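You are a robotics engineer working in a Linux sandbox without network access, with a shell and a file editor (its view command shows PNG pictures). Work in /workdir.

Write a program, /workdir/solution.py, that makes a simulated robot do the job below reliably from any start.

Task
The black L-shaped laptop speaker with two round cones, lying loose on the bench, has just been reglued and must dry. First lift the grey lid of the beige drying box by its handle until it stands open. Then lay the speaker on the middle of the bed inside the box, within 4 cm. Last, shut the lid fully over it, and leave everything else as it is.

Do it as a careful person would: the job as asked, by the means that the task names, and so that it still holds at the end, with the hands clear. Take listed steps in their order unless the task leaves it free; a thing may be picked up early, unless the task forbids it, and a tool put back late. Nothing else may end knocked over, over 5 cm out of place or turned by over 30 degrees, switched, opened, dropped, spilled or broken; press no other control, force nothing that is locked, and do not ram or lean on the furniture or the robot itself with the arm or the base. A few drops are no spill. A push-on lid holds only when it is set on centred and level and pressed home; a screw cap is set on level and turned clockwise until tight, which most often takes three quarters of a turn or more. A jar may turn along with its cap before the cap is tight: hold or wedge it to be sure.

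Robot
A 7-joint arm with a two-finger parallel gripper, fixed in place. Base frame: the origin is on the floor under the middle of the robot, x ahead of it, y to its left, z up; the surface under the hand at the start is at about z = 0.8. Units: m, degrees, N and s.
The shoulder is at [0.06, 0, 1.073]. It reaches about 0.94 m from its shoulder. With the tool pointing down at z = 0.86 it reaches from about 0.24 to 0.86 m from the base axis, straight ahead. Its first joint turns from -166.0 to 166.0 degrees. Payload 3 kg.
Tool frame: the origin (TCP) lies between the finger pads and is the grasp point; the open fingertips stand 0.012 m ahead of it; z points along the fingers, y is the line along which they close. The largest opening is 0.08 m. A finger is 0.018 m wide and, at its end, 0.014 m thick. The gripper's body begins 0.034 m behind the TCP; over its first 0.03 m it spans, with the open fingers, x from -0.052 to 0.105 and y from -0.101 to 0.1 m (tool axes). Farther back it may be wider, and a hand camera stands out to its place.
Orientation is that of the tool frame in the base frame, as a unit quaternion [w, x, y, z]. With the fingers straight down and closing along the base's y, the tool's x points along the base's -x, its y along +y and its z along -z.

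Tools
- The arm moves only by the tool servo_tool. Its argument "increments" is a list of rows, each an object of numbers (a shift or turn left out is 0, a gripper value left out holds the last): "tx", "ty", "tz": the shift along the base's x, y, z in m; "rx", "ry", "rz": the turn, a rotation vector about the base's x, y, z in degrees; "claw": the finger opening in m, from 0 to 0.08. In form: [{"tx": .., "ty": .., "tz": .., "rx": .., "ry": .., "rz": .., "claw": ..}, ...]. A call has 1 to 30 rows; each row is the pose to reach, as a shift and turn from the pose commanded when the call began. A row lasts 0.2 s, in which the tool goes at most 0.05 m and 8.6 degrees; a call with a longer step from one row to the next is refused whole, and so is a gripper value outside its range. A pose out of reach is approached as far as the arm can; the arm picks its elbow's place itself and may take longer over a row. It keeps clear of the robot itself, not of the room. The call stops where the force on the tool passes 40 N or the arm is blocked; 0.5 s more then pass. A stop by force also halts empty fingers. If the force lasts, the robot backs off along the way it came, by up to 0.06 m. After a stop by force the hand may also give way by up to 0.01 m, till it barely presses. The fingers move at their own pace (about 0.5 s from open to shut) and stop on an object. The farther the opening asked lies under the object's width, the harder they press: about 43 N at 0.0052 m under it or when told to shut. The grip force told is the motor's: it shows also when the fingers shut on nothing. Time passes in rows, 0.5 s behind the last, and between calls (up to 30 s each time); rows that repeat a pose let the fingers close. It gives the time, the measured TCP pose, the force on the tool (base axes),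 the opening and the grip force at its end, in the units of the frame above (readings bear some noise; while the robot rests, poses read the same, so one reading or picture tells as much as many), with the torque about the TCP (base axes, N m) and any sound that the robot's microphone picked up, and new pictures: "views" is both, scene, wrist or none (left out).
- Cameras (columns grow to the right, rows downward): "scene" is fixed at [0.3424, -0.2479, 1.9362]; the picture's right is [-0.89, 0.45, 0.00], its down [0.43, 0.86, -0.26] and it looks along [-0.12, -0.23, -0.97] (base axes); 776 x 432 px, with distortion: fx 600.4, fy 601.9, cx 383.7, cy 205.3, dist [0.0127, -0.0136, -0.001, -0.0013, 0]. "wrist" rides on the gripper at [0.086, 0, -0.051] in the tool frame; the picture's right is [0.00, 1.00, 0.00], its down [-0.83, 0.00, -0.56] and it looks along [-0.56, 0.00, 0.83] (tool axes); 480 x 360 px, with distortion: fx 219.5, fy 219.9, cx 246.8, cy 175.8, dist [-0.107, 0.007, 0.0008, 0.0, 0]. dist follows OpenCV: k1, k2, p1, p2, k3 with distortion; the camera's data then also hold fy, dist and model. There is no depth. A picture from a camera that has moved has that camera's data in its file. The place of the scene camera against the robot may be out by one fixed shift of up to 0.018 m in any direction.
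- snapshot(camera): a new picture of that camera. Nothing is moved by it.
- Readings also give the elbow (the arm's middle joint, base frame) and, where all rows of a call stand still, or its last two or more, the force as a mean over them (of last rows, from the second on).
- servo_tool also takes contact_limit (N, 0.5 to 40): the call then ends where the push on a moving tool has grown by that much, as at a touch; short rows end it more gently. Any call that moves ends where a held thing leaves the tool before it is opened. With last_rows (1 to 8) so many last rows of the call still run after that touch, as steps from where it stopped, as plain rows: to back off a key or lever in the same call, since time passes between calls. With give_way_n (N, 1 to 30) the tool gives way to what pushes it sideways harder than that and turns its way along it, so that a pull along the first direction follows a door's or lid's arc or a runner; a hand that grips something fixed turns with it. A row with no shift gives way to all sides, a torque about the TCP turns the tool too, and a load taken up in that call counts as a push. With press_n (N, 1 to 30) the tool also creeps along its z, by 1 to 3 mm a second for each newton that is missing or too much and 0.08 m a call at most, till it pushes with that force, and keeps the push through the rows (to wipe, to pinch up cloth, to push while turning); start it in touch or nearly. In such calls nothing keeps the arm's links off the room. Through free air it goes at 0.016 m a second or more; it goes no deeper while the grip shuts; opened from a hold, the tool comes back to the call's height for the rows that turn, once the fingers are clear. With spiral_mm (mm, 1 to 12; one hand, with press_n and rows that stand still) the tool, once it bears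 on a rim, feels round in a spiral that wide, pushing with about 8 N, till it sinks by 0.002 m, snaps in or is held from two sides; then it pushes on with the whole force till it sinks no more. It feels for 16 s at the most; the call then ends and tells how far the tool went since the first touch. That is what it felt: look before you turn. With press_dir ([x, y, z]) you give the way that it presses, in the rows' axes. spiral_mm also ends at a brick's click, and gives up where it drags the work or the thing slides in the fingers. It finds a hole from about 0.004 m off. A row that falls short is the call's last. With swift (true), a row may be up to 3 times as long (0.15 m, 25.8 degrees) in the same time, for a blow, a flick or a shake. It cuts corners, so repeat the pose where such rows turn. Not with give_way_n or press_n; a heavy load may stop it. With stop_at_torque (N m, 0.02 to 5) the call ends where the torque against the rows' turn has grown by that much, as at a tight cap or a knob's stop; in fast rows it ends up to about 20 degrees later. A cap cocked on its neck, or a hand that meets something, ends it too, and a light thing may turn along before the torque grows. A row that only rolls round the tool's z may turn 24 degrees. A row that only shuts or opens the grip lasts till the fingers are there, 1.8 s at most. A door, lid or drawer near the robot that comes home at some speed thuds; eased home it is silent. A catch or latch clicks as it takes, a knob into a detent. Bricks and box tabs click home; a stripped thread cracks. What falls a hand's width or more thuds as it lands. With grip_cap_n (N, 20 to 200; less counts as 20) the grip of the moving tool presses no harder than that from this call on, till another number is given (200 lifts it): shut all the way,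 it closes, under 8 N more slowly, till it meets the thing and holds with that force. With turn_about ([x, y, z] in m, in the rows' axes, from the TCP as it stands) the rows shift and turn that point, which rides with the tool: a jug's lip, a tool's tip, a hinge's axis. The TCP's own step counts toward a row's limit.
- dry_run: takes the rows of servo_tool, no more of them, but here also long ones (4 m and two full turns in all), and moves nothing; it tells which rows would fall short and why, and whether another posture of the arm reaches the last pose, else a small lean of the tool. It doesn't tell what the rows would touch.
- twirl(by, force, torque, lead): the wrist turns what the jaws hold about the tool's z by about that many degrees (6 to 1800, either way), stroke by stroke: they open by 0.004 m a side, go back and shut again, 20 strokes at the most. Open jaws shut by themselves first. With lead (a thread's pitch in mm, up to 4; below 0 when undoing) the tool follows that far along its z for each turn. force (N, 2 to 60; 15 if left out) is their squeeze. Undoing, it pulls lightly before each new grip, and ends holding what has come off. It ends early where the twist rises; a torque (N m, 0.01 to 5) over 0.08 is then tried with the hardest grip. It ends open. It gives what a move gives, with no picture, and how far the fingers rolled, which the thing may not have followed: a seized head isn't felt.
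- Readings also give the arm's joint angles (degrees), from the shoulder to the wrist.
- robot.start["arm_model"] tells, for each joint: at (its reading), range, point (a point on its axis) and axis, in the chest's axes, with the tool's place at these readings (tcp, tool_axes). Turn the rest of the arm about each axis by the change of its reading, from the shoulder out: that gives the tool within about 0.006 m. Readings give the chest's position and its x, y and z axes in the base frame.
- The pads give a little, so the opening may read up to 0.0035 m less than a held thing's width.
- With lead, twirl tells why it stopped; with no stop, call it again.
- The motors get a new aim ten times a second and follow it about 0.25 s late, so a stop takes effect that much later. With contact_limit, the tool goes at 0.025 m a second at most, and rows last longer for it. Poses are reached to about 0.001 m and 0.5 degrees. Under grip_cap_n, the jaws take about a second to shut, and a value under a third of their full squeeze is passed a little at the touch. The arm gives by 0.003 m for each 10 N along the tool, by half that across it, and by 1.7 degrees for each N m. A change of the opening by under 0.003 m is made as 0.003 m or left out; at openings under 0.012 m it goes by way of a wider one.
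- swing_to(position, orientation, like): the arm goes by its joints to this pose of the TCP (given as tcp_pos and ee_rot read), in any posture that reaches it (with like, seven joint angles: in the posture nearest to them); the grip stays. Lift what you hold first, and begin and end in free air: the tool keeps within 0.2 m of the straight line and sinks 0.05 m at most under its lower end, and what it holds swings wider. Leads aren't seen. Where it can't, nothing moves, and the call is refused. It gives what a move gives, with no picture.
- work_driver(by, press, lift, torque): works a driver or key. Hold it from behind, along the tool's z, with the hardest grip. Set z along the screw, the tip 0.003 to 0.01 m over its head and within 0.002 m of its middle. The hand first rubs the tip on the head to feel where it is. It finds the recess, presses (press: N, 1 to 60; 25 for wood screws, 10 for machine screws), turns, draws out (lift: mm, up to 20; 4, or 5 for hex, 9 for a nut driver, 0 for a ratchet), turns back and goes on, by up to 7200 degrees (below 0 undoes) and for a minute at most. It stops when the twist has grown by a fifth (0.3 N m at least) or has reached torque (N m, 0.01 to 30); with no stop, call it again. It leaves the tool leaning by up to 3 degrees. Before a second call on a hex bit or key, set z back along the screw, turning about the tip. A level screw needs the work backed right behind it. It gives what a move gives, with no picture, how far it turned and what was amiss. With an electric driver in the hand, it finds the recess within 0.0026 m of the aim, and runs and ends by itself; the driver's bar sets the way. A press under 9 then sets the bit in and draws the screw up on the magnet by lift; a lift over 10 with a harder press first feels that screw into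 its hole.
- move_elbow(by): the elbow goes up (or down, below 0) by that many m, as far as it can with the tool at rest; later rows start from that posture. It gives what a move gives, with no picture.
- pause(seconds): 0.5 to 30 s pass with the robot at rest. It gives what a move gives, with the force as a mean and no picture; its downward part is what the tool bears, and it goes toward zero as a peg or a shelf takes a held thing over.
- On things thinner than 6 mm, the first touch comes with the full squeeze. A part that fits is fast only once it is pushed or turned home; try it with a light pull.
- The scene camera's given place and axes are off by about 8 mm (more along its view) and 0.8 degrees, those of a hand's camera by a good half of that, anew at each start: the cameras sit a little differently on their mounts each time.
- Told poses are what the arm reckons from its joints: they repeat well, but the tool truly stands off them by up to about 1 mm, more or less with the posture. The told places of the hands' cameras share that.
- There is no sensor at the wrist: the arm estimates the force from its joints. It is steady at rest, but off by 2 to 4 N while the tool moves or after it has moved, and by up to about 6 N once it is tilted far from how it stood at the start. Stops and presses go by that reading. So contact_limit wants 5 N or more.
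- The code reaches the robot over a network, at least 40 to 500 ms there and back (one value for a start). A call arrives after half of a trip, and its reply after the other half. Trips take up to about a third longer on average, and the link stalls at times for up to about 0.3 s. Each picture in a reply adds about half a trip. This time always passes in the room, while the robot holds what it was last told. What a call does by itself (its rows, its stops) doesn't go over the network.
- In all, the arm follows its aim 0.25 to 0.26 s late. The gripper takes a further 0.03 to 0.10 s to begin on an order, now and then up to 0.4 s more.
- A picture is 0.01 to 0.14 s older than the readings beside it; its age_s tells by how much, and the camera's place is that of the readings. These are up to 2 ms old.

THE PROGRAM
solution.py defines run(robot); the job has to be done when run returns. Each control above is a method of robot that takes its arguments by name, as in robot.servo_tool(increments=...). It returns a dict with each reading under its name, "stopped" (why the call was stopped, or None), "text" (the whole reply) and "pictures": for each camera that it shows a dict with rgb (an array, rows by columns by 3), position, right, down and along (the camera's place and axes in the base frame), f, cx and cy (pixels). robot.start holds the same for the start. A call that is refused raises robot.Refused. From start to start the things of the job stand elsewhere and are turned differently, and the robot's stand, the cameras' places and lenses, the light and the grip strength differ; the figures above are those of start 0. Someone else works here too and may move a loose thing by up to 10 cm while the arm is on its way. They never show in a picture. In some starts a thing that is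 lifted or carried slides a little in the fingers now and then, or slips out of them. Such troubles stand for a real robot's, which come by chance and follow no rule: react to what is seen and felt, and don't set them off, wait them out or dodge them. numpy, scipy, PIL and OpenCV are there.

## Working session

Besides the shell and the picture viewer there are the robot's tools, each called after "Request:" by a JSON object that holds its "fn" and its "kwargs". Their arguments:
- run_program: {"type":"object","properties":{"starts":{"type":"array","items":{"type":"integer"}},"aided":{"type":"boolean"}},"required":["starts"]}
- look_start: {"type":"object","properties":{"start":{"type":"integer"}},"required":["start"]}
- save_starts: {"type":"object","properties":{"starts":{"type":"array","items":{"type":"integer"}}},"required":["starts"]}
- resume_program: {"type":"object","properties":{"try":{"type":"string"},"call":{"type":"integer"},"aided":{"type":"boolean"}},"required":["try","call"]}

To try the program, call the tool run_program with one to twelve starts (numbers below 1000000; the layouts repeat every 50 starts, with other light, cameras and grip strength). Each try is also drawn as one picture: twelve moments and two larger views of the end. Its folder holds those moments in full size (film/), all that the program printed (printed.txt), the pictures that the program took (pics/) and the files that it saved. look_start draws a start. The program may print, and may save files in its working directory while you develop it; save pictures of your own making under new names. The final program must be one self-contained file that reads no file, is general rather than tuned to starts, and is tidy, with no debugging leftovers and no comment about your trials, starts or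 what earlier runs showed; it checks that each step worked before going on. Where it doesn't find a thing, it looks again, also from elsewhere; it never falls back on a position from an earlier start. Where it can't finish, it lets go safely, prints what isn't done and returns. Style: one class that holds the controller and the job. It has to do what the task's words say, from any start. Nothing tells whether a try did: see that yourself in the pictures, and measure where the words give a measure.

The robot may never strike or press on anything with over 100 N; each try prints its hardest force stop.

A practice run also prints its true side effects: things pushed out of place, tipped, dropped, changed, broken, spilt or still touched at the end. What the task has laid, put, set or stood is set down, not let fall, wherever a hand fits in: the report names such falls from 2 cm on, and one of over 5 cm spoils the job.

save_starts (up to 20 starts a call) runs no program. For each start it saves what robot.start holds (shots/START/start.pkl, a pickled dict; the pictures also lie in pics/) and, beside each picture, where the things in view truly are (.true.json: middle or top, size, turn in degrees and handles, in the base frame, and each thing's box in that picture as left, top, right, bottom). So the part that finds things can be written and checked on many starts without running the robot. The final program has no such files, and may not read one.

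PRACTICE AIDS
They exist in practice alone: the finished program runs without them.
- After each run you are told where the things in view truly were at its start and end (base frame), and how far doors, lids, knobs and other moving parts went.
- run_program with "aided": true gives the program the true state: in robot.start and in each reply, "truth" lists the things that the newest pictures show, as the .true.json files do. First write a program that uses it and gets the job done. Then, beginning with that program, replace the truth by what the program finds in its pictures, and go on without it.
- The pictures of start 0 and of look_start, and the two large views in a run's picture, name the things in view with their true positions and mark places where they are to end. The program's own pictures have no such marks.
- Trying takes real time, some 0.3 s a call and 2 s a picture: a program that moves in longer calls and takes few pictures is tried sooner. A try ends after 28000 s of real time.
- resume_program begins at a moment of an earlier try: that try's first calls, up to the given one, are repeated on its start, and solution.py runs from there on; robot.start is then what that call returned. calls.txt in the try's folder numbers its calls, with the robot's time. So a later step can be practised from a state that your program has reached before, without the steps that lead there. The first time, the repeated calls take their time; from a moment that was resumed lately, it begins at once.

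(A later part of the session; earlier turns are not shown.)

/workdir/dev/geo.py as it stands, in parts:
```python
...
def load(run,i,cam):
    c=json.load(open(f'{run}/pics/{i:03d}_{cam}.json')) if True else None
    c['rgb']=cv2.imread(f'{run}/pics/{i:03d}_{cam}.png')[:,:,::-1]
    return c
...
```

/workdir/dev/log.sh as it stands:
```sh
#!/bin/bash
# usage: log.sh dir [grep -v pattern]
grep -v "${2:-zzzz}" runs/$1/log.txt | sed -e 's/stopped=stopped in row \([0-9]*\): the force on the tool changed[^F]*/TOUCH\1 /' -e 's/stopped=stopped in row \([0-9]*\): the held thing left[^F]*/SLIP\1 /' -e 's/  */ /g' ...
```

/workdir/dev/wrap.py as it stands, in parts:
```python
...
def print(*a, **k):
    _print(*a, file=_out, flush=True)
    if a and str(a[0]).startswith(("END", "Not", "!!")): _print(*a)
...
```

```bash
cd /workdir && dev/log.sh 013_start12 "<genexpr>\|lid True\|survey\|stand_by\|move short\|still_\|look_on_box"
```

```text
#39 t=76.0 FOUND at [-0.602 -0.096 -0.001] [ 0. -0. 155.] err [-0. -0.4 -0.3] [ 0. -0.2 0.1] 0
#40 grip -6.8 pitch 13
 #50 servo_tool t=96.8 SLIP4 F=[-1.3, 0.1, 0.2] p=[0.031, -0.4484, 0.8412] q=[-127.8, 16.4, 32.5, 137.4, -11.2, 42.9, -165.1]
#50 set_down () open 0.0 q=[-127.8, 16.4, 32.5, 137.4, -11.2, 42.9, -165.1]
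#57 t=109.2 FOUND at [-0.576 -0.093 -0. ] [ -0. -0. 147.] err [0.1 0.3 0.3] [-0.1 0. 0.9] 0
#58 grip -6.8 pitch 13
 #64 servo_tool t=125.5 SLIP4 F=[-0.4, -0.8, -2.2] p=[0.0092, -0.4345, 0.8406] q=[-87.3, 12.4, -8.5, 140.2, -0.9, 40.5, -190.0]
#64 set_down () open 0.0 q=[-87.3, 12.4, -8.5, 140.2, -0.9, 40.5, -190.0]
#72 t=136.9 FOUND at [-0.571 -0.094 0.001] [ -0. -0. 147.] err [ 1.4 -2.1 1.3] [-0.1 0.3 0.7] 0
#73 grip -6.8 pitch 13
 #82 servo_tool t=155.2 SLIP4 F=[-0.9, -1.9, -1.8] p=[0.053, -0.4645, 0.8405] q=[-92.3, 15.7, 0.3, 134.7, 6.8, 43.1, -166.2]
#82 set_down () open 0.0 q=[-92.3, 15.7, 0.3, 134.7, 6.8, 43.1, -166.2]
#88 t=166.0 FOUND at [-0.547 -0.095 0. ] [ -0. -0. 137.] err [-0.5 -0.5 0.4] [-0.3 -0. 0.5] 0
#89 grip -6.8 pitch 13
#101 DROP at -0.108
#112 ONBOX 0.47 at [-0.109 -0.002 0.036] [-1. -2. 2.] err [ 0.3 -1.8 0.3] [-1. -2.3 0.6] 0 true [-0.109 -0. 0.036]
#112 t=206.5 FOUND at [-0.109 -0.002 0.036] [-1. -2. 2.] err [ 0.3 -1.8 0.3] [-1. -2.3 0.6] 0
#113 grip -6.8 pitch 13
#120 PARK from 0.111 q=[-50.0, 39.3, -13.1, 94.9, 17.4, 32.6, -22.1]
#122 set_down (0.803,) open 0.0372 q=[-56.1, 23.5, -8.0, 130.4, 24.4, 13.9, -36.0]
#129 t=240.7 FOUND at [-0.278 -0.001 0.001] [-0. -1. 2.] err [ 0.4 -1.1 -1. ] [-0.1 -0.7 0.1] 0
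#130 grip -6.8 pitch 13
#142 DROP at -0.149
#153 ONBOX 0.64 at [-0.153 -0.006 0.002] [ 2. 1. -2.] err [-0. -1.6 0.2] [2.1 0.6 0.4] 3 true [-0.152 -0.004 0.002]
#153 t=273.4 FOUND at [-0.153 -0.006 0.002] [ 2. 1. -2.] err [-0. -1.6 0.2] [2.1 0.6 0.4] 3
#154 grip -6.8 pitch 13
#161 PARK from 0.153 q=[-52.1, 35.5, -11.7, 101.9, 18.4, 33.2, -22.1]
#163 set_down (0.803,) open 0.0376 q=[-57.4, 23.3, -6.8, 130.3, 23.9, 14.4, -35.8]
 #164 servo_tool t=296.7 TOUCH6 F=[0.8, 0.1, 1.8] p=[0.2917, -0.5242, 0.8164] q=[-59.2, 26.7, -4.6, 129.4, 25.9, 11.8, -37.7]
#170 t=304.3 FOUND at [-0.28 -0.001 0.002] [0. 0. 2.] err [-0.3 -1.4 0.1] [0.1 0.1 0.3] 0
#171 grip -6.8 pitch 13
#183 DROP at -0.044
#194 ONBOX 0.43 at [-0.023 0.002 0.049] [ 3. 23. -14.] err [-2.4 -0. 0.7] [ 0.9 23.3 -1.8] 25 true [-0.021 0.002 0.049]
#194 t=337.5 FOUND at [-0.023 0.002 0.049] [ 3. 23. -14.] err [-2.4 -0. 0.7] [ 0.9 23.3 -1.8] 25
#195 grip -6.8 pitch 40
#202 PARK from 0.023 q=[-48.8, 54.0, -15.3, 64.6, 11.8, 46.4, 1.5]
#204 set_down (0.803,) open 0.0369 q=[-107.1, 32.6, 39.7, 142.0, 8.7, -23.2, -37.1]
#212 t=376.9 FOUND at [-0.281 -0.001 0.001] [ 0. -0. 2.] err [ 0.4 -0.8 -1.1] [ 0.3 -0.1 0.7] 0
#213 grip -6.8 pitch 13
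 #222 servo_tool t=392.7 SLIP6 F=[1.3, 0.2, -0.7] p=[0.3537, -0.5859, 0.8413] q=[-69.6, 32.7, 6.0, 113.3, -0.3, 21.3, -14.4]
#222 set_down () open 0.0 q=[-69.6, 32.7, 6.0, 113.3, -0.3, 21.3, -14.4]
#228 t=400.9 FOUND at [-0.195 -0.003 0. ] [0. 0. 0.] err [ 0.4 -1.4 -2.4] [0.4 0.3 0.1] 2
#229 grip -6.8 pitch 13
 #238 servo_tool t=416.5 SLIP9 F=[0.5, 1.4, -0.6] p=[0.3553, -0.5878, 0.8393] q=[-74.6, 33.6, 10.8, 113.1, -6.2, 20.4, -11.0]
#238 set_down () open 0.0 q=[-74.6, 33.6, 10.8, 113.1, -6.2, 20.4, -11.0]
#244 t=424.7 FOUND at [-0.208 -0.001 0.002] [1. 0. 4.] err [ 0.6 -1.6 -2.1] [ 1.2 -0. 0. ] 3
#245 grip -6.8 pitch 13
#257 DROP at -0.083
#268 ONBOX 0.41 at [-0.102 -0.003 0.037] [ 1. -0. -0.] err [-1.9 -1.6 1.5] [ 0.7 -0. -0.5] 0 true [-0.1 -0.001 0.036]
#268 t=457.9 FOUND at [-0.102 -0.003 0.037] [ 1. -0. -0.] err [-1.9 -1.6 1.5] [ 0.7 -0. -0.5] 0
#269 grip -6.8 pitch 13
 #275 servo_tool t=479.1 SLIP5 F=[-0.3, 0.3, -1.2] p=[0.4175, -0.6504, 0.8901] q=[-71.6, 40.8, 11.9, 90.7, -8.1, 36.8, -4.7]
#275 set_down () open 0.0 q=[-71.6, 40.8, 11.9, 90.7, -8.1, 36.8, -4.7]
#286 ONBOX 0.57 at [-0.131 -0.008 0.02 ] [ 5. -40. -18.] err [ 4.7 -0.2 -1. ] [ 10.2 -39. -3.6] 40 true [-0.136 -0.007 0.021]
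#286 t=493.9 FOUND at [-0.131 -0.008 0.02 ] [ 5. -40. -18.] err [ 4.7 -0.2 -1. ] [ 10.2 -39. -3.6] 40
#287 grip -6.8 pitch -22
#294 PARK from 0.132 q=[-77.5, 36.8, 15.8, 99.7, 11.8, 30.2, -8.4]
#296 set_down (0.803,) open 0.0376 q=[-68.9, 33.5, 5.0, 103.9, -9.1, 63.1, -9.0]
Not done: laying the speaker on the bed, shutting the lid (the speaker would not come to lie on the bed).
END t 529.2 calls 302
```

```bash
cd /workdir && for s in 23 5 9; do echo "== $s"; dev/log.sh 013_start$s "<genexpr>\|lid True\|survey\|stand_by\|move short\|still_\|look_on_box\|FOUND" | cut -c1-170; done
```

```text
== 23
#40 grip 86.8 pitch -32
#47 PARK from 0.586 q=[-140.8, -6.0, 44.0, 164.3, -14.2, 49.6, -16.0]
#49 set_down (0.803,) open 0.0272 q=[-112.9, 42.1, 40.4, 104.1, -62.5, 70.5, -37.3]
#58 grip -6.8 pitch 20
#70 DROP at -0.14
#81 ONBOX 0.56 at [-0.139 -0.002 0.019] [ 7. -33. -10.] err [ 4.6 0.6 -0.9] [ 8.6 -32.6 -3.6] 35 true [-0.144 -0.002 0.02 ]
#82 grip -6.8 pitch -12
#89 PARK from 0.140 q=[-105.0, 40.4, 25.8, 101.7, -27.9, 19.3, 42.8]
#91 set_down (0.803,) open 0.0374 q=[-109.1, 36.2, 33.0, 109.1, -21.3, 51.0, 29.5]
#100 grip -6.8 pitch 20
#112 DROP at -0.072
#123 ONBOX 0.54 at [-0.101 -0.001 0.036] [-1. -3. -6.] err [ 0.5 -0.4 0.3] [-0.6 -2.6 1.5] 0 true [-0.102 -0. 0.036]
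#124 grip -6.8 pitch 20
#131 PARK from 0.100 q=[-96.0, 45.2, 20.6, 86.6, -41.3, 36.2, 50.8]
#133 set_down (0.803,) open 0.0373 q=[-93.5, 26.0, 11.4, 126.9, -57.7, 11.6, 65.9]
#141 grip -6.8 pitch 20
#153 DROP at -0.022
#164 ONBOX 0.49 at [-0.02 -0.002 0.048] [ 1. 23. -2.] err [-1.2 0.5 -0.3] [ 0.8 23.3 -0.8] 24 true [-0.019 -0.002 0.049]
#165 grip -6.8 pitch 40
#172 PARK from 0.020 q=[-86.6, 64.1, 13.8, 45.5, -22.1, 56.4, 25.6]
#174 set_down (0.803,) open 0.0367 q=[-28.0, 42.4, -56.7, 132.7, -47.8, -22.9, 80.3]
#183 grip -6.8 pitch 20
#195 DROP at -0.1
#206 ONBOX 0.49 at [-0.099 -0. 0.035] [ 1. -3. -2.] err [ 1.6 -0.1 -0.3] [ 0.6 -3.3 -3.8] 0 true [-0.101 -0. 0.036]
#207 grip -6.8 pitch 20
#219 set_down (0.8360000000000001,) open 0.0376 q=[-90.6, 69.2, 22.2, 43.7, -31.3, 50.2, 25.4]
#229 ONBOX 0.56 at [0.001 0. 0.035] [ 1. -1. 4.] err [ 1.4 0.5 -0.3] [ 0.9 -1.4 1.1] 0 true [-0.001 -0. 0.036]
END t 430.8 calls 255
== 5
#41 grip 86.8 pitch -22
#48 PARK from 0.630 q=[-10.5, -11.3, 67.8, 163.9, 4.0, 41.1, -24.3]
#50 set_down (0.803,) open 0.0271 q=[-8.8, 42.6, 42.8, 103.9, -49.1, 65.4, -27.8]
#59 grip -6.8 pitch 20
#71 DROP at -0.161
#82 ONBOX 0.76 at [-0.162 -0.002 0.001] [-1. 2. 2.] err [ 1.5 -2.3 -0.7] [-1. 1.8 0.6] 3 true [-0.164 0. 0.002]
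#83 grip -6.8 pitch 20
#90 PARK from 0.164 q=[41.3, 38.9, -14.0, 100.3, -5.7, 26.4, 41.4]
#92 set_down (0.803,) open 0.0373 q=[55.2, 29.7, -21.6, 123.2, -11.8, 14.1, 53.8]
#100 grip -6.8 pitch 20
#112 DROP at -0.092
#123 ONBOX 0.53 at [-0.092 -0.003 0.035] [-3. -2. 1.] err [ 2.2 -3.7 -0.4] [-2.6 -1.8 -0.8] 0 true [-0.095 0. 0.036]
#124 grip -6.8 pitch 20
#131 PARK from 0.092 q=[51.8, 50.5, -32.2, 82.7, 17.1, 36.6, 25.6]
 #133 servo_tool t=235.7 SLIP8 F=[0.8, -1.3, -0.6] p=[0.6364, 0.3334, 0.8405] q=[65.0, 40.4, -33.5, 112.5, 16.7, 18.1, 30.5]
#133 set_down (0.803,) open 0.0 q=[65.0, 40.4, -33.5, 112.5, 16.7, 18.1, 30.5]
#141 grip -6.8 pitch 20
 #153 servo_tool t=267.7 SLIP1 F=[0.0, 0.2, -0.2] p=[0.6708, 0.3343, 0.8445] q=[13.5, 39.2, 16.8, 102.4, -44.9, 29.7, 67.5]
#153 DROP at -0.024
#160 grip -6.8 pitch 20
 #169 servo_tool t=293.4 SLIP6 F=[-0.7, 0.3, 0.4] p=[0.6178, 0.3347, 0.8406] q=[30.1, 32.1, 0.4, 114.2, -35.6, 20.7, 67.0]
#169 set_down () open 0.0 q=[30.1, 32.1, 0.4, 114.2, -35.6, 20.7, 67.0]
#176 grip -6.8 pitch 20
 #185 servo_tool t=318.1 SLIP6 F=[-0.6, 0.9, 2.1] p=[0.6686, 0.3336, 0.8411] q=[37.0, 37.8, -8.4, 105.0, -17.5, 23.0, 51.5]
#185 set_down () open 0.0 q=[37.0, 37.8, -8.4, 105.0, -17.5, 23.0, 51.5]
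#192 grip -6.8 pitch 20
#204 DROP at -0.085
#215 ONBOX 0.51 at [-0.098 -0.003 0.034] [-1. -2. -3.] err [ 2.8 -2.7 -1.3] [-1.2 -2.1 -1.6] 0 true [-0.101 0. 0.036]
#216 grip -6.8 pitch 20
#228 set_down (0.8360000000000001,) open 0.0375 q=[31.6, 69.6, -16.3, 42.3, 1.5, 49.1, 33.1]
#239 ONBOX 0.64 at [ 0.005 -0.002 0.035] [ 0. -2. 3.] err [ 1.5 -2.7 -0.7] [ 0.1 -1.9 0.3] 0 true [0.003 0.001 0.036]
END t 446.7 calls 261
== 9
#40 grip -6.8 pitch -22
#47 PARK from 0.580 q=[11.4, 2.0, 32.7, 155.8, 22.2, 40.9, 24.7]
#49 set_down (0.803,) open 0.0374 q=[0.2, 27.8, 13.4, 115.3, -0.2, 54.8, 19.4]
 #50 servo_tool t=98.6 TOUCH6 F=[-4.0, -4.5, 0.4] p=[0.5822, 0.1376, 0.8193] q=[0.5, 30.2, 13.0, 115.2, -0.7, 52.6, 19.5]
#57 grip -6.8 pitch 6
#69 DROP at -0.018
#80 ONBOX 0.49 at [-0.018 0. 0.047] [ 1. 22. -2.] err [-1.9 0.4 -1.3] [ 0.8 22.3 -0.8] 24 true [-0.017 -0. 0.049]
#81 grip -6.8 pitch 30
#88 PARK from 0.016 q=[7.2, 53.3, 6.1, 61.1, -10.4, 59.9, 23.9]
#90 set_down (0.803,) open 0.0374 q=[61.9, 29.3, -50.2, 143.8, -37.1, -14.5, 64.1]
#99 grip -6.8 pitch 6
#111 DROP at -0.109
#122 ONBOX 0.53 at [-0.107 -0.001 0.035] [-1. -1. 2.] err [ 0.3 -0.4 -0.5] [-1.1 -0.9 0.4] 0 true [-0.108 -0. 0.036]
#123 grip -6.8 pitch 6
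#130 PARK from 0.108 q=[-9.2, 38.8, 24.4, 95.6, -27.2, 44.1, 33.8]
#132 set_down (0.803,) open 0.0374 q=[-11.6, 21.4, 23.9, 133.8, -32.8, 22.0, 45.5]
#140 grip -6.8 pitch 6
#152 DROP at -0.13
#163 ONBOX 0.53 at [-0.138 -0.003 0.019] [ 7. -35. -19.] err [ 3. 0.3 -0.5] [ 11.4 -33.2 -3.4] 35 true [-0.141 -0.002 0.02 ]
#164 grip -6.8 pitch -22
#171 PARK from 0.136 q=[-8.5, 31.4, 20.3, 110.9, -5.0, 23.4, 34.9]
#173 set_down (0.803,) open 0.0374 q=[-8.5, 28.9, 22.8, 115.5, -7.1, 55.5, 22.9]
#181 grip -6.8 pitch 6
#193 DROP at -0.05
#204 ONBOX 0.21 at [ 0.028 -0.023 0.052] [ 1. -22. -4.] err [ 49.2 -11.2 4.5] [ 4.4 -21.7 12.2] 23 true [-0.017 0.001 0.048]
#226 ONBOX 0.34 at [-0.019 0.001 0.045] [ -1. 18. -20.] err [-1.9 -0.6 -3.1] [-3.2 18.1 -4.1] 23 true [-0.017 0.001 0.048]
#227 grip -6.8 pitch 30
 #231 servo_tool t=421.2 TOUCH12 F=[-1.8, -0.6, 3.5] p=[0.8498, 0.1467, 0.8737] q=[-2.4, 62.6, 27.9, 55.8, -39.3, 63.3, 54.0]
#239 set_down (0.8360000000000001,) open 0.0366 q=[-11.3, 54.5, 31.2, 73.7, -43.2, 43.1, 38.1]
 #240 servo_tool t=432.9 TOUCH10 F=[-1.6, -0.9, 0.4] p=[0.8531, 0.1381, 0.8542] q=[-10.7, 58.7, 30.5, 72.4, -46.0, 40.7, 39.7]
#251 ONBOX 0.58 at [0.002 0.001 0.035] [-0. -1. 2.] err [ 0.2 0.1 -0.7] [-0.1 -1. -0.2] 0 true [0.001 0.001 0.036]
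END t 491.8 calls 273
```

```bash
cd /workdir && for s in 013_start5 013_start9 013_start23 010_start0 010_start2 010_start7 010_start19 010_start23; do echo "== $s"; dev/log.sh $s | grep "lid \|survey\|short" | cut -c1-170; done
```

```text
== 013_start5
#10 survey True coarse err [15.1 -9.9 0. ] [0. 0. 0.] fine err [ 1.5 -1.8 0. ] [0. 0. 0.1] mount [ 0.0015 -0.0005 -0.0082 0.2524 0.2151 -0.1048]
#13 t=24.4 lid True -0.1 true -0.0 err [ 1.7 -1.9 0. ] [0. 0. 0.1]
#22 t=45.6 lid True 51.4 true 51.1 err [ 1.7 -1.2 0. ] [0. 0. 0.2]
#29 t=58.4 lid True 76.3 true 76.1 err [ 1.8 -2.1 0. ] [0. 0. 0.]
#35 t=70.4 lid True 97.6 true 97.9 err [ 1.6 -2.1 0. ] [0. 0. 0.]
 #133 move short: err [-56.3 4.5 21.9] [ 0.1 -0.2 -0. ] q=[65.0, 40.4, -33.5, 112.5, 16.7, 18.1, 30.5]
 #153 move short: err [168.1 -13.3 -9.9] [-0.2 0.3 -0.2] q=[13.5, 39.2, 16.8, 102.4, -44.9, 29.7, 67.5]
 #169 move short: err [ 45.9 -3.3 -16.5] [ 0.3 -0. 0. ] q=[30.1, 32.1, 0.4, 114.2, -35.6, 20.7, 67.0]
 #185 move short: err [-0.8 -0.2 0.5] [ 0.2 0.2 -0.2] q=[37.0, 37.8, -8.4, 105.0, -17.5, 23.0, 51.5]
#242 t=406.2 lid True 97.9 true 98.0 err [ 1.7 -1.9 0. ] [0. 0. 0.1]
#249 t=421.7 lid True 43.1 true 42.5 err [ 2.3 -1. 0. ] [0. 0. 0.2]
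#258 t=440.7 lid True 0.7 true 0.5 err [ 1.8 -2.1 0. ] [0. 0. 0.1]
== 013_start9
#10 survey True coarse err [ 5. -10.1 0. ] [0. 0. 0.] fine err [-0.5 0.3 0. ] [ 0. 0. -0.] mount [ 0.0046 -0.0022 -0.0034 -0.6367 -0.0615 0.8782]
#13 t=23.4 lid True 0.0 true -0.0 err [-0.6 0. 0. ] [ 0. 0. -0.1]
#22 t=42.8 lid True 51.2 true 51.2 err [-0.1 0. 0. ] [ 0. 0. -0.2]
#29 t=58.7 lid True 89.4 true 89.8 err [-0.5 0.1 0. ] [ 0. 0. -0.1]
#35 t=69.3 lid True 96.7 true 98.0 err [-0.4 0.2 0. ] [ 0. 0. -0.1]
 #50 move short: err [ 1. 0. -3.1] [ 0.1 -0.1 -0.2] q=[0.5, 30.2, 13.0, 115.2, -0.7, 52.6, 19.5]
 #231 move short: err [-1. -0.2 -3.3] [-0. -0.2 0.2] q=[-2.4, 62.6, 27.9, 55.8, -39.3, 63.3, 54.0]
 #240 move short: err [-1.1 0.6 -1.2] [-0.1 0.2 0.1] q=[-10.7, 58.7, 30.5, 72.4, -46.0, 40.7, 39.7]
#254 t=451.9 lid True 96.9 true 98.0 err [-0.3 0.3 0. ] [ 0. 0. -0.]
#261 t=467.4 lid True 42.1 true 42.0 err [-0.3 0.3 0. ] [ 0. 0. -0.2]
#270 t=485.8 lid True 0.2 true -0.0 err [-0.2 0.2 0. ] [ 0. 0. -0.1]
== 013_start23
#10 survey True coarse err [-5. 15. 0.] [ 0. 0. -0.] fine err [0.6 0.9 0. ] [0. 0. 0.1] mount [ 0.0037 0.0058 -0.0096 -0.467 0.3894 -0.303 ]
#13 t=23.0 lid True -0.3 true -0.0 err [0.6 0.4 0. ] [0. 0. 0.]
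#22 t=42.4 lid True 51.2 true 51.0 err [0.9 0.8 0. ] [0. 0. 0.1]
#29 t=54.6 lid True 76.5 true 76.3 err [0.5 0.4 0. ] [0. 0. 0.1]
#35 t=65.3 lid True 94.5 true 94.6 err [0.6 0.5 0. ] [0. 0. 0.]
#236 t=392.2 lid True 94.6 true 94.6 err [0.4 0.9 0. ] [0. 0. 0.1]
#243 t=407.8 lid True 43.0 true 42.7 err [0.9 1. 0. ] [0. 0. 0.1]
#252 t=425.2 lid True -0.2 true 0.0 err [0.4 0.5 0. ] [0. 0. 0.]
== 010_start0
#10 survey True coarse err [-13.7 14.2 0. ] [0. 0. 3.] fine err [0.1 0.3 0. ] [0. 0. 0.1] mount [-0.006 0.004 -0.0106 0.0015 0.3843 -0.2519]
#13 t=27.1 lid True 0.1 true -0.0 err [0.2 0.1 0. ] [0. 0. 0.1]
#22 t=47.1 lid True 51.7 true 51.4 err [0.4 0.3 0. ] [0. 0. 0.1]
#29 t=61.2 lid True 81.4 true 81.4 err [-0.1 -0. 0. ] [0. 0. 0.1]
#35 t=72.9 lid True 98.1 true 98.2 err [-0. 0. 0.] [0. 0. 0.1]
 #49 move short: err [ -15.3 -267.5 -1.8] [-3.8 0.2 22.5] q=[-111.7, 7.9, 19.9, 149.9, 14.5, 27.5, 55.7]
 #66 move short: err [126.8 -8.7 -1.6] [ 0.1 0.2 10. ] q=[-73.1, 11.2, 1.8, 145.8, -0.9, 23.0, -9.0]
 #89 move short: err [-2.3 -0.2 -9.3] [-0. -0.1 0.1] q=[-57.4, 68.1, -4.8, 45.5, 7.8, 52.8, -12.5]
 #90 move short: err [-2.4 -0.1 -8. ] [-0.1 -0.5 0.4] q=[-57.3, 67.7, -4.7, 46.6, 8.0, 51.6, -12.5]
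#104 t=187.4 lid True 97.8 true 98.2 err [-0.1 0.1 0. ] [0. 0. 0.]
#111 t=203.0 lid True 42.8 true 42.6 err [0.2 0.4 0. ] [0. 0. 0.1]
#120 t=221.4 lid True 0.1 true -0.0 err [0. 0.1 0. ] [0. 0. 0.1]
== 010_start2
#10 survey True coarse err [4.9 9.9 0. ] [ 0. 0. -0.] fine err [0.5 0.8 0. ] [0. 0. 0.] mount [ 0.003 -0.0022 -0.0003 0.3469 -0.3646 -0.6467]
#13 t=24.6 lid True 0.4 true -0.0 err [0.7 0.3 0. ] [0. 0. 0.]
#22 t=42.8 lid True 51.4 true 51.2 err [0.9 0.4 0. ] [0. 0. 0.]
#29 t=54.7 lid True 78.5 true 78.3 err [0.4 0.2 0. ] [0. 0. 0.1]
#35 t=65.0 lid True 97.9 true 98.5 err [0.4 0.2 0. ] [0. 0. 0.1]
 #45 move short: err [-0.2 0.5 0. ] [-0.1 -0.1 -0.2] q=[-114.1, -1.0, 34.6, 166.2, 8.5, 34.3, 3.3]
 #50 move short: err [109.2 -4.5 35.7] [ 0.5 0.5 -2. ] q=[-113.2, 20.8, 26.4, 129.4, -7.8, 50.9, 13.8]
#87 t=133.9 lid True 98.1 true 98.5 err [0.8 0.3 0. ] [0. 0. 0.]
#94 t=148.4 lid True 43.1 true 42.7 err [1.1 0.3 0. ] [ 0. 0. -0.]
#103 t=165.2 lid True 0.7 true 0.3 err [0.4 0.3 0. ] [0. 0. 0.1]
== 010_start7
#10 survey True coarse err [-6.8 1.4 0. ] [0. 0. 3.] fine err [0. 0.9 0. ] [ 0. 0. -0.] mount [ 0.0001 0.0025 0.0076 0.0058 -0.1277 -0.1585]
#13 t=26.9 lid True 0.1 true -0.0 err [0.1 0.8 0. ] [ 0. 0. -0.]
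#22 t=46.3 lid True 51.1 true 51.0 err [0.3 0.4 0. ] [ 0. 0. -0.1]
#29 t=58.9 lid True 75.8 true 75.8 err [0. 0.7 0. ] [ 0. 0. -0.]
#35 t=70.4 lid True 95.9 true 96.3 err [0. 0.6 0. ] [ 0. 0. -0.]
 #51 move short: err [-0.2 0.5 -0.9] [-0.1 0. 0.1] q=[-51.5, 43.5, 37.3, 104.8, -26.3, 50.0, 50.7]
#89 t=151.8 lid True 96.4 true 96.3 err [0.4 0.6 0. ] [0. 0. 0.]
#96 t=167.3 lid True 42.7 true 42.6 err [0.2 0.5 0. ] [ 0. 0. -0.]
#105 t=185.3 lid True 0.1 true -0.0 err [0.2 0.6 0. ] [ 0. 0. -0.]
== 010_start19
#10 survey True coarse err [-20.1 15. 0. ] [0. 0. 0.] fine err [-0. 0.1 0. ] [0. 0. 0.1] mount [-0.0007 -0.002 0.0065 0.0865 0.1731 -0.0709]
#13 t=23.2 lid True -0.1 true -0.0 err [0. 0. 0.] [0. 0. 0.]
#22 t=41.2 lid True 51.5 true 51.4 err [0.3 0.2 0. ] [0. 0. 0.1]
#29 t=55.4 lid True 88.4 true 88.7 err [0.1 0.2 0. ] [0. 0. 0.1]
#35 t=64.7 lid True 97.7 true 98.2 err [0.2 0.3 0. ] [0. 0. 0.]
 #44 move short: err [ -3.7 1.2 -10.5] [0.1 0. 0.2] q=[-83.7, -8.0, 126.4, 163.6, 15.6, 7.5, 29.8]
 #45 move short: err [ -3.8 1.7 -10.4] [ 0.1 0. -0.1] q=[-83.7, -8.1, 126.5, 163.5, 15.8, 7.5, 29.6]
 #71 move short: err [-0.5 0.2 -0.2] [ 0.1 -0. 0.1] q=[-14.2, -9.2, 61.8, 169.8, 27.4, 15.4, 25.5]
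 #83 move short: err [ 0.3 -0.2 -0.2] [ 0. 0. -0.] q=[-27.1, 4.8, 57.8, 168.5, -31.5, 9.3, 67.6]
 #88 move short: err [25.2 -1.9 0.3] [ 0.1 0.3 -0.2] q=[-27.1, 36.8, 41.0, 115.2, -36.5, 41.1, 41.6]
 #105 move short: err [0.1 0.5 0.2] [0. 0.3 0.1] q=[-14.4, 33.8, 27.5, 113.4, -29.0, 34.7, 37.0]
#143 t=217.2 lid True 98.4 true 98.3 err [ 0. -0.2 0. ] [0. 0. 0.]
#150 t=231.8 lid True 42.8 true 42.7 err [-0. 0.2 0. ] [0. 0. 0.1]
#159 t=248.4 lid True -0.0 true -0.0 err [0.1 0.2 0. ] [0. 0. 0.1]
== 010_start23
#10 survey True coarse err [-5. 15. 0.] [ 0. 0. -0.] fine err [0.8 0.8 0. ] [0. 0. 0.1] mount [ 0.0033 0.0051 -0.0096 -0.6314 0.4081 -0.3388]
#13 t=25.7 lid True 0.2 true -0.0 err [0.8 0.7 0. ] [0. 0. 0.1]
#22 t=46.2 lid True 51.2 true 51.1 err [1.1 0.8 0. ] [0. 0. 0.1]
#29 t=58.4 lid True 76.7 true 76.5 err [0.8 0.7 0. ] [0. 0. 0.1]
#35 t=69.4 lid True 94.7 true 95.0 err [0.9 0.5 0. ] [0. 0. 0.1]
 #51 move short: err [ 0.4 -0.1 -1.7] [-0.2 0.1 0.1] q=[-105.4, 40.4, 29.5, 103.4, -17.4, 56.9, 29.2]
#91 t=147.9 lid True 94.5 true 95.0 err [1.1 0.7 0. ] [0. 0. 0.]
#98 t=163.7 lid True 43.0 true 42.7 err [1.4 1.1 0. ] [0. 0. 0.1]
#107 t=181.5 lid True 0.6 true 0.4 err [0.8 0.7 0. ] [0. 0. 0.1]
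```

```bash
cd /workdir && ls runs/013_start5 runs/013_start5/film; tail -25 runs/013_start5/calls.txt | cut -c1-250; cat dev/off.py
```

```text
runs/013_start5:
calls.txt
film
film.png
log.txt
pics
printed.txt
solution.py
views.pkl

runs/013_start5/film:
00_0s.png
01_24s.png
02_51s.png
03_76s.png
04_100s.png
05_127s.png
06_162s.png
07_203s.png
08_256s.png
09_299s.png
10_375s.png
11_447s.png
237 400.0 s dry_run
238 403.4 s servo_tool
239 403.8 s snapshot
240 404.9 s dry_run
241 406.2 s servo_tool
242 406.5 s snapshot
243 409.2 s servo_tool
244 411.0 s servo_tool
245 417.7 s servo_tool
246 419.7 s servo_tool
247 420.1 s dry_run
248 421.7 s servo_tool
249 422.0 s snapshot
250 424.3 s servo_tool
251 427.0 s servo_tool
252 429.2 s servo_tool
253 435.0 s servo_tool
254 436.7 s servo_tool
255 438.7 s servo_tool
256 439.1 s dry_run
257 440.7 s servo_tool
258 441.0 s snapshot
259 442.9 s servo_tool
260 443.2 s dry_run
261 446.7 s servo_tool
import sys,pickle,glob; sys.path.insert(0,'/workdir/dev')
from main import *
np.set_printoptions(precision=4,suppress=True,linewidth=200)
class R: pass
def job():
    r=R(); r.start=pickle.load(open('/workdir/shots/9/start.pkl','rb')); return DryingJob(r)
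def views(n):
    n=str(n); a,_,b=n.partition(':')
    d=glob.glob(f'/workdir/runs/{int(a):03d}_start{b or "*"}')[0]
    vs=pickle.load(open(d+'/views.pkl','rb'))
    for v in vs: v['rgb']=v['rgb'].astype(np.float32); v['grey']=v['rgb'].mean(2)
    return vs
def tb(v):
    t=v['truth'].get("glue drying box lid")
    if not t: return None
    ax=np.array(t["axis"],float); ax/=np.linalg.norm(ax); u=np.cross(ax,[0,0,1.]); o=np.array(t["pivot"])-0.054*u; o[2]=0.8
    return frame(o,(0,0,heading(u)))
def ts(v):
    t=v['truth'].get("left-channel speaker")
    return t and frame(np.array(t["centre"])-(0,0,0.0053),(0,0,t["yaw"]+90))
def err(a,b):
    e=np.linalg.inv(a)@b; return f"{(e[:3,3]*1000).round(1)} {rotation_vector(e).round(1)}"
def draw(j,v,parts=(),sc=1.0,gain=1.0,label=None):
    im=np.clip(255*(v['rgb'][:,:,::-1]/255)**(1/gain),0,255).astype(np.uint8)
    im=cv2.resize(im,None,fx=sc,fy=sc,interpolation=cv2.INTER_CUBIC)
    cam=j.camera(v)
    for k,(shape,pose) in enumerate(parts):
        p,_,_=silhouette(shape,carry(np.linalg.inv(pose),cam[:3,3])); P=carry(pose,p)
        for s,ok in zip(j.pixels(v,cam,P),j.shown(v,cam,P)):
            if ok: cv2.circle(im,tuple(int(x) for x in np.round(((s+.5)*sc-.5)*16)),12,[(0,0,255),(0,255,0),(255,0,0),(0,255,255)][k%4],-1,cv2.LINE_AA,4)
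    cv2.putText(im,str(v['n']) if label is None else label,(5,20),0,0.7,(0,255,255),2)
    return im
def sheet(ims,cols,name='/workdir/view/a.png'):
    h=max(i.shape[0] for i in ims); w=max(i.shape[1] for i in ims)
    ims=[cv2.copyMakeBorder(i,0,h-i.shape[0],0,w-i.shape[1],0) for i in ims]
    while len(ims)%cols: ims.append(ims[0]*0)
    cv2.imwrite(name,np.vstack([np.hstack(ims[k:k+cols]) for k in range(0,len(ims),cols)]))
if __name__=='__main__':
    j=job(); vs=views(sys.argv[1]); ns=list(map(int,sys.argv[2:]))
    sel=[v for v in vs if v['on_hand'] and (not ns or v['n'] in ns)]
    sheet([draw(j,v,(),1.0 if len(sel)<=12 else 0.7) for v in sel],(3 if len(sel)<=9 else 4) if len(sel)<=12 else 5)
```

```bash
cd /workdir && cat dev/t_scene.py; ls shots | tr '\n' ' '; time python dev/t_scene.py 2>&1 | tail -70
```

```text
import sys,time; sys.path.insert(0,'/workdir/dev')
from geo import start
from main import *
class R: pass
np.set_printoptions(precision=3,suppress=True,linewidth=200)
for i in map(int,sys.argv[1:]):
    s=start(i); r=R(); r.start=s; j=DryingJob(r); v=j.view('scene',s); t=time.time()
    m=j.match(v,BOX_TEMPLATE,j.shoulder,1.15,0.005,np.arange(0,360,6)); t1=time.time()
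    e=s['Rb'].T@(m[0][1][:3,3]-s['ob']); e2=s['Rb'].T@(m[1][1][:3,3]-s['ob'])
    k=j.match_speaker(v,j.shoulder,0.8,0.004); sp=s['T']['left-channel speaker']
    print(i,'box',round(m[0][0],2),e[:2],round(wrap(heading(m[0][1][:3,0])-heading(s['Rb'][:,0]))),'2nd',round(m[1][0],2),e2[:2],'| spk',round(k[0][0],2),(k[0][1][:3,3]-sp['centre'])[:2],round(wrap(heading(k[0][1][:3,0])-sp['yaw']-90)),round(k[1][0],2),'time %.1f %.1f'%(t1-t,time.time()-t1),flush=True)
0 1 10 11 12 13 14 15 16 17 18 19 2 20 21 22 23 24 25 26 27 28 29 3 30 31 32 33 34 35 36 37 38 39 4 5 6 7 8 9 
real	0m0.485s
user	0m0.506s
sys	0m0.086s
```

```bash
cd /workdir && time python dev/t_scene.py $(seq 0 39) 2>&1 | tail -70
```

```text
0 box 0.75 [-0.014  0.014] 3 2nd 0.51 [-0.738  0.131] | spk 0.92 [0.    0.011] 1 0.6 time 8.0 2.9
1 box 0.84 [ 0.01 -0.01] 0 2nd 0.55 [-0.78  -0.085] | spk 0.87 [ 0.015 -0.007] 2 0.6 time 7.8 3.0
2 box 0.8 [0.005 0.01 ] 0 2nd 0.51 [-0.745 -0.04 ] | spk 0.89 [ 0.006 -0.006] 0 0.61 time 8.0 2.8
3 box 0.73 [ 0.    -0.004] -3 2nd 0.51 [-0.272 -0.043] | spk 0.84 [-0.002  0.001] -2 0.71 time 7.4 2.7
4 box 0.75 [ 0.011 -0.011] 3 2nd 0.53 [-0.261 -0.049] | spk 0.89 [ 0.001 -0.022] 2 0.63 time 7.2 2.8
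5 box 0.74 [ 0.015 -0.01 ] 0 2nd 0.49 [0.12 0.26] | spk 0.89 [ 0.03  -0.013] -1 0.62 time 7.3 2.8
6 box 0.75 [ 0.008 -0.011] 3 2nd 0.55 [-0.865  0.064] | spk 0.88 [-0.004 -0.019] -1 0.67 time 7.6 2.9
7 box 0.74 [-0.007  0.001] 3 2nd 0.54 [-0.208 -0.483] | spk 0.88 [-0.006  0.001] -3 0.6 time 7.5 2.9
8 box 0.76 [ 0.007 -0.003] 3 2nd 0.53 [-0.198 -0.484] | spk 0.88 [ 0.01  -0.012] -1 0.61 time 7.5 2.8
9 box 0.82 [ 0.005 -0.01 ] 0 2nd 0.55 [-0.785  0.02 ] | spk 0.9 [ 0.01  -0.007] -1 0.66 time 7.6 3.1
10 box 0.73 [0.01  0.015] 0 2nd 0.55 [-0.78   0.175] | spk 0.88 [0.005 0.007] 0 0.67 time 8.6 3.3
11 box 0.79 [-0.01 -0.01] 0 2nd 0.52 [-0.285 -0.045] | spk 0.87 [ 0.003 -0.009] -3 0.64 time 8.5 3.2
12 box 0.78 [-0.014 -0.021] -3 2nd 0.55 [-1.007  0.095] | spk 0.89 [-0.013 -0.008] -2 0.61 time 8.3 3.3
13 box 0.71 [ 0.    -0.011] -3 2nd 0.52 [-0.336 -0.503] | spk 0.91 [ 0.001 -0.002] 1 0.6 time 8.4 3.2
14 box 0.78 [0.   0.02] 0 2nd 0.5 [-0.725  0.085] | spk 0.88 [0.002 0.018] -1 0.62 time 8.3 3.1
15 box 0.79 [-0.02  -0.015] 0 2nd 0.55 [-0.26  -0.515] | spk 0.91 [-0.013 -0.015] 3 0.61 time 8.1 3.1
16 box 0.81 [0. 0.] 0 2nd 0.55 [-0.27 -0.4 ] | spk 0.86 [ 0.004 -0.001] -1 0.61 time 8.0 3.0
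17 box 0.78 [0.    0.015] 0 2nd 0.58 [-0.71   0.125] | spk 0.93 [0.011 0.014] 0 0.67 time 8.0 3.1
18 box 0.84 [0.02 0.  ] 0 2nd 0.52 [-0.22 -0.49] | spk 0.88 [0.029 0.002] 4 0.62 time 8.0 3.1
19 box 0.82 [-0.02   0.015] 0 2nd 0.59 [-0.73  0.13] | spk 0.91 [-0.012  0.015] 1 0.59 time 8.8 3.3
20 box 0.75 [-0.01   0.001] 3 2nd 0.52 [-0.29  -0.392] | spk 0.92 [-0.005  0.002] -1 0.65 time 10.3 3.4
21 box 0.88 [0.005 0.005] 0 2nd 0.53 [-0.79  0.11] | spk 0.9 [0.012 0.008] -2 0.7 time 10.0 3.7
22 box 0.83 [-0.01  -0.015] 0 2nd 0.58 [-0.235 -0.045] | spk 0.92 [-0.006 -0.007] 0 0.61 time 9.9 3.9
23 box 0.79 [-0.005  0.015] 0 2nd 0.66 [-0.005 -0.97 ] | spk 0.92 [0.013 0.007] 1 0.62 time 10.2 4.2
24 box 0.79 [-0.    0.01] 0 2nd 0.55 [-0.195 -0.47 ] | spk 0.87 [ 0.007 -0.003] 5 0.62 time 9.8 3.9
25 box 0.69 [ 0.007 -0.003] 3 2nd 0.56 [-0.194 -0.48 ] | spk 0.89 [-0.002 -0.009] 1 0.59 time 9.8 3.8
26 box 0.82 [0.01 0.01] 0 2nd 0.57 [-0.195 -0.46 ] | spk 0.89 [0.014 0.009] 3 0.66 time 10.0 3.6
27 box 0.69 [ 0.   -0.01] -3 2nd 0.55 [-0.859  0.05 ] | spk 0.9 [ 0.009 -0.016] -2 0.64 time 10.2 3.6
28 box 0.84 [-0.01  -0.005] 0 2nd 0.56 [-0.215 -0.49 ] | spk 0.88 [-0.011 -0.009] 2 0.6 time 10.0 3.6
29 box 0.79 [ 0.02  -0.005] 0 2nd 0.51 [-0.2   -0.015] | spk 0.9 [ 0.026 -0.001] -1 0.74 time 9.9 3.7
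30 box 0.82 [0.005 0.   ] 0 2nd 0.52 [-0.7   -0.225] | spk 0.86 [0.014 0.002] 1 0.63 time 9.2 3.4
31 box 0.76 [0.004 0.001] 3 2nd 0.56 [-0.272 -0.035] | spk 0.9 [ 0.006 -0.012] 1 0.6 time 9.2 3.5
32 box 0.8 [ 0.01 -0.01] 0 2nd 0.56 [-0.19 -0.48] | spk 0.94 [ 0.02  -0.003] 0 0.6 time 9.2 3.5
33 box 0.83 [0.015 0.01 ] 0 2nd 0.57 [-0.185 -0.455] | spk 0.93 [0.018 0.008] 1 0.6 time 9.2 3.4
34 box 0.77 [-0.01  -0.013] 3 2nd 0.56 [-0.286 -0.028] | spk 0.88 [-0.017 -0.01 ] 3 0.62 time 9.3 3.5
35 box 0.74 [0.015 0.015] 0 2nd 0.53 [-0.765  0.07 ] | spk 0.87 [0.025 0.003] 3 0.65 time 9.0 3.3
36 box 0.77 [-0.005  0.005] 0 2nd 0.56 [-0.225 -0.015] | spk 0.7 [-0.004  0.008] 3 0.64 time 8.4 3.1
37 box 0.85 [ 0.005 -0.015] 0 2nd 0.63 [-0.2  -0.48] | spk 0.9 [ 0.004 -0.016] 2 0.62 time 7.8 2.8
38 box 0.76 [-0.    0.02] 0 2nd 0.51 [-0.225  0.01 ] | spk 0.6 [ 0.504 -0.135] -23 0.6 time 8.0 3.2
39 box 0.79 [-0.017  0.004] 3 2nd 0.54 [-0.378 -0.873] | spk 0.85 [-0.008  0.01 ] 4 0.65 time 8.3 3.1
real	7m58.238s
user	7m45.721s
sys	0m6.536s
```

```bash
cd /workdir && ls shots/9 shots/9/pics; python - <<'E'
import json,glob
for f in glob.glob('/workdir/shots/9/**/*scene*.true.json',recursive=True):
    for t in json.load(open(f)) if isinstance(json.load(open(f)),list) else json.load(open(f)).get('things',[]): print(t)
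E
cat runs/013_start12/printed.txt | head -30
```

```text
shots/9:
pics
start.pkl

shots/9/pics:
000_scene.json
000_scene.png
000_scene.true.json
000_wrist.json
000_wrist.png
000_wrist.true.json
{'name': 'glue drying box lid', 'centre': [0.878, 0.12, 0.866], 'handles': [[0.84, 0.12, 0.894]], 'moves': 'turns', 'axis': [0.0, 1.0, 0.0], 'pivot': [0.934, 0.12, 0.867], 'now': -0.0, 'shut_open': [0.0, 100.0], 'box': [541, 185, 620, 324]}
{'name': 'left-channel speaker', 'centre': [0.302, 0.243, 0.805], 'size': [0.188, 0.072, 0.011], 'yaw': -83.0, 'tilt': 0, 'foot_top_z': [0.8, 0.811], 'box': [241, 163, 284, 257]}
{'name': 'glue drying box bed', 'top': [0.88, 0.12, 0.836], 'size': [0.234, 0.097], 'yaw': -90.0}
Not done: laying the speaker on the bed, shutting the lid (the speaker would not come to lie on the bed).
END t 529.2 calls 302
```

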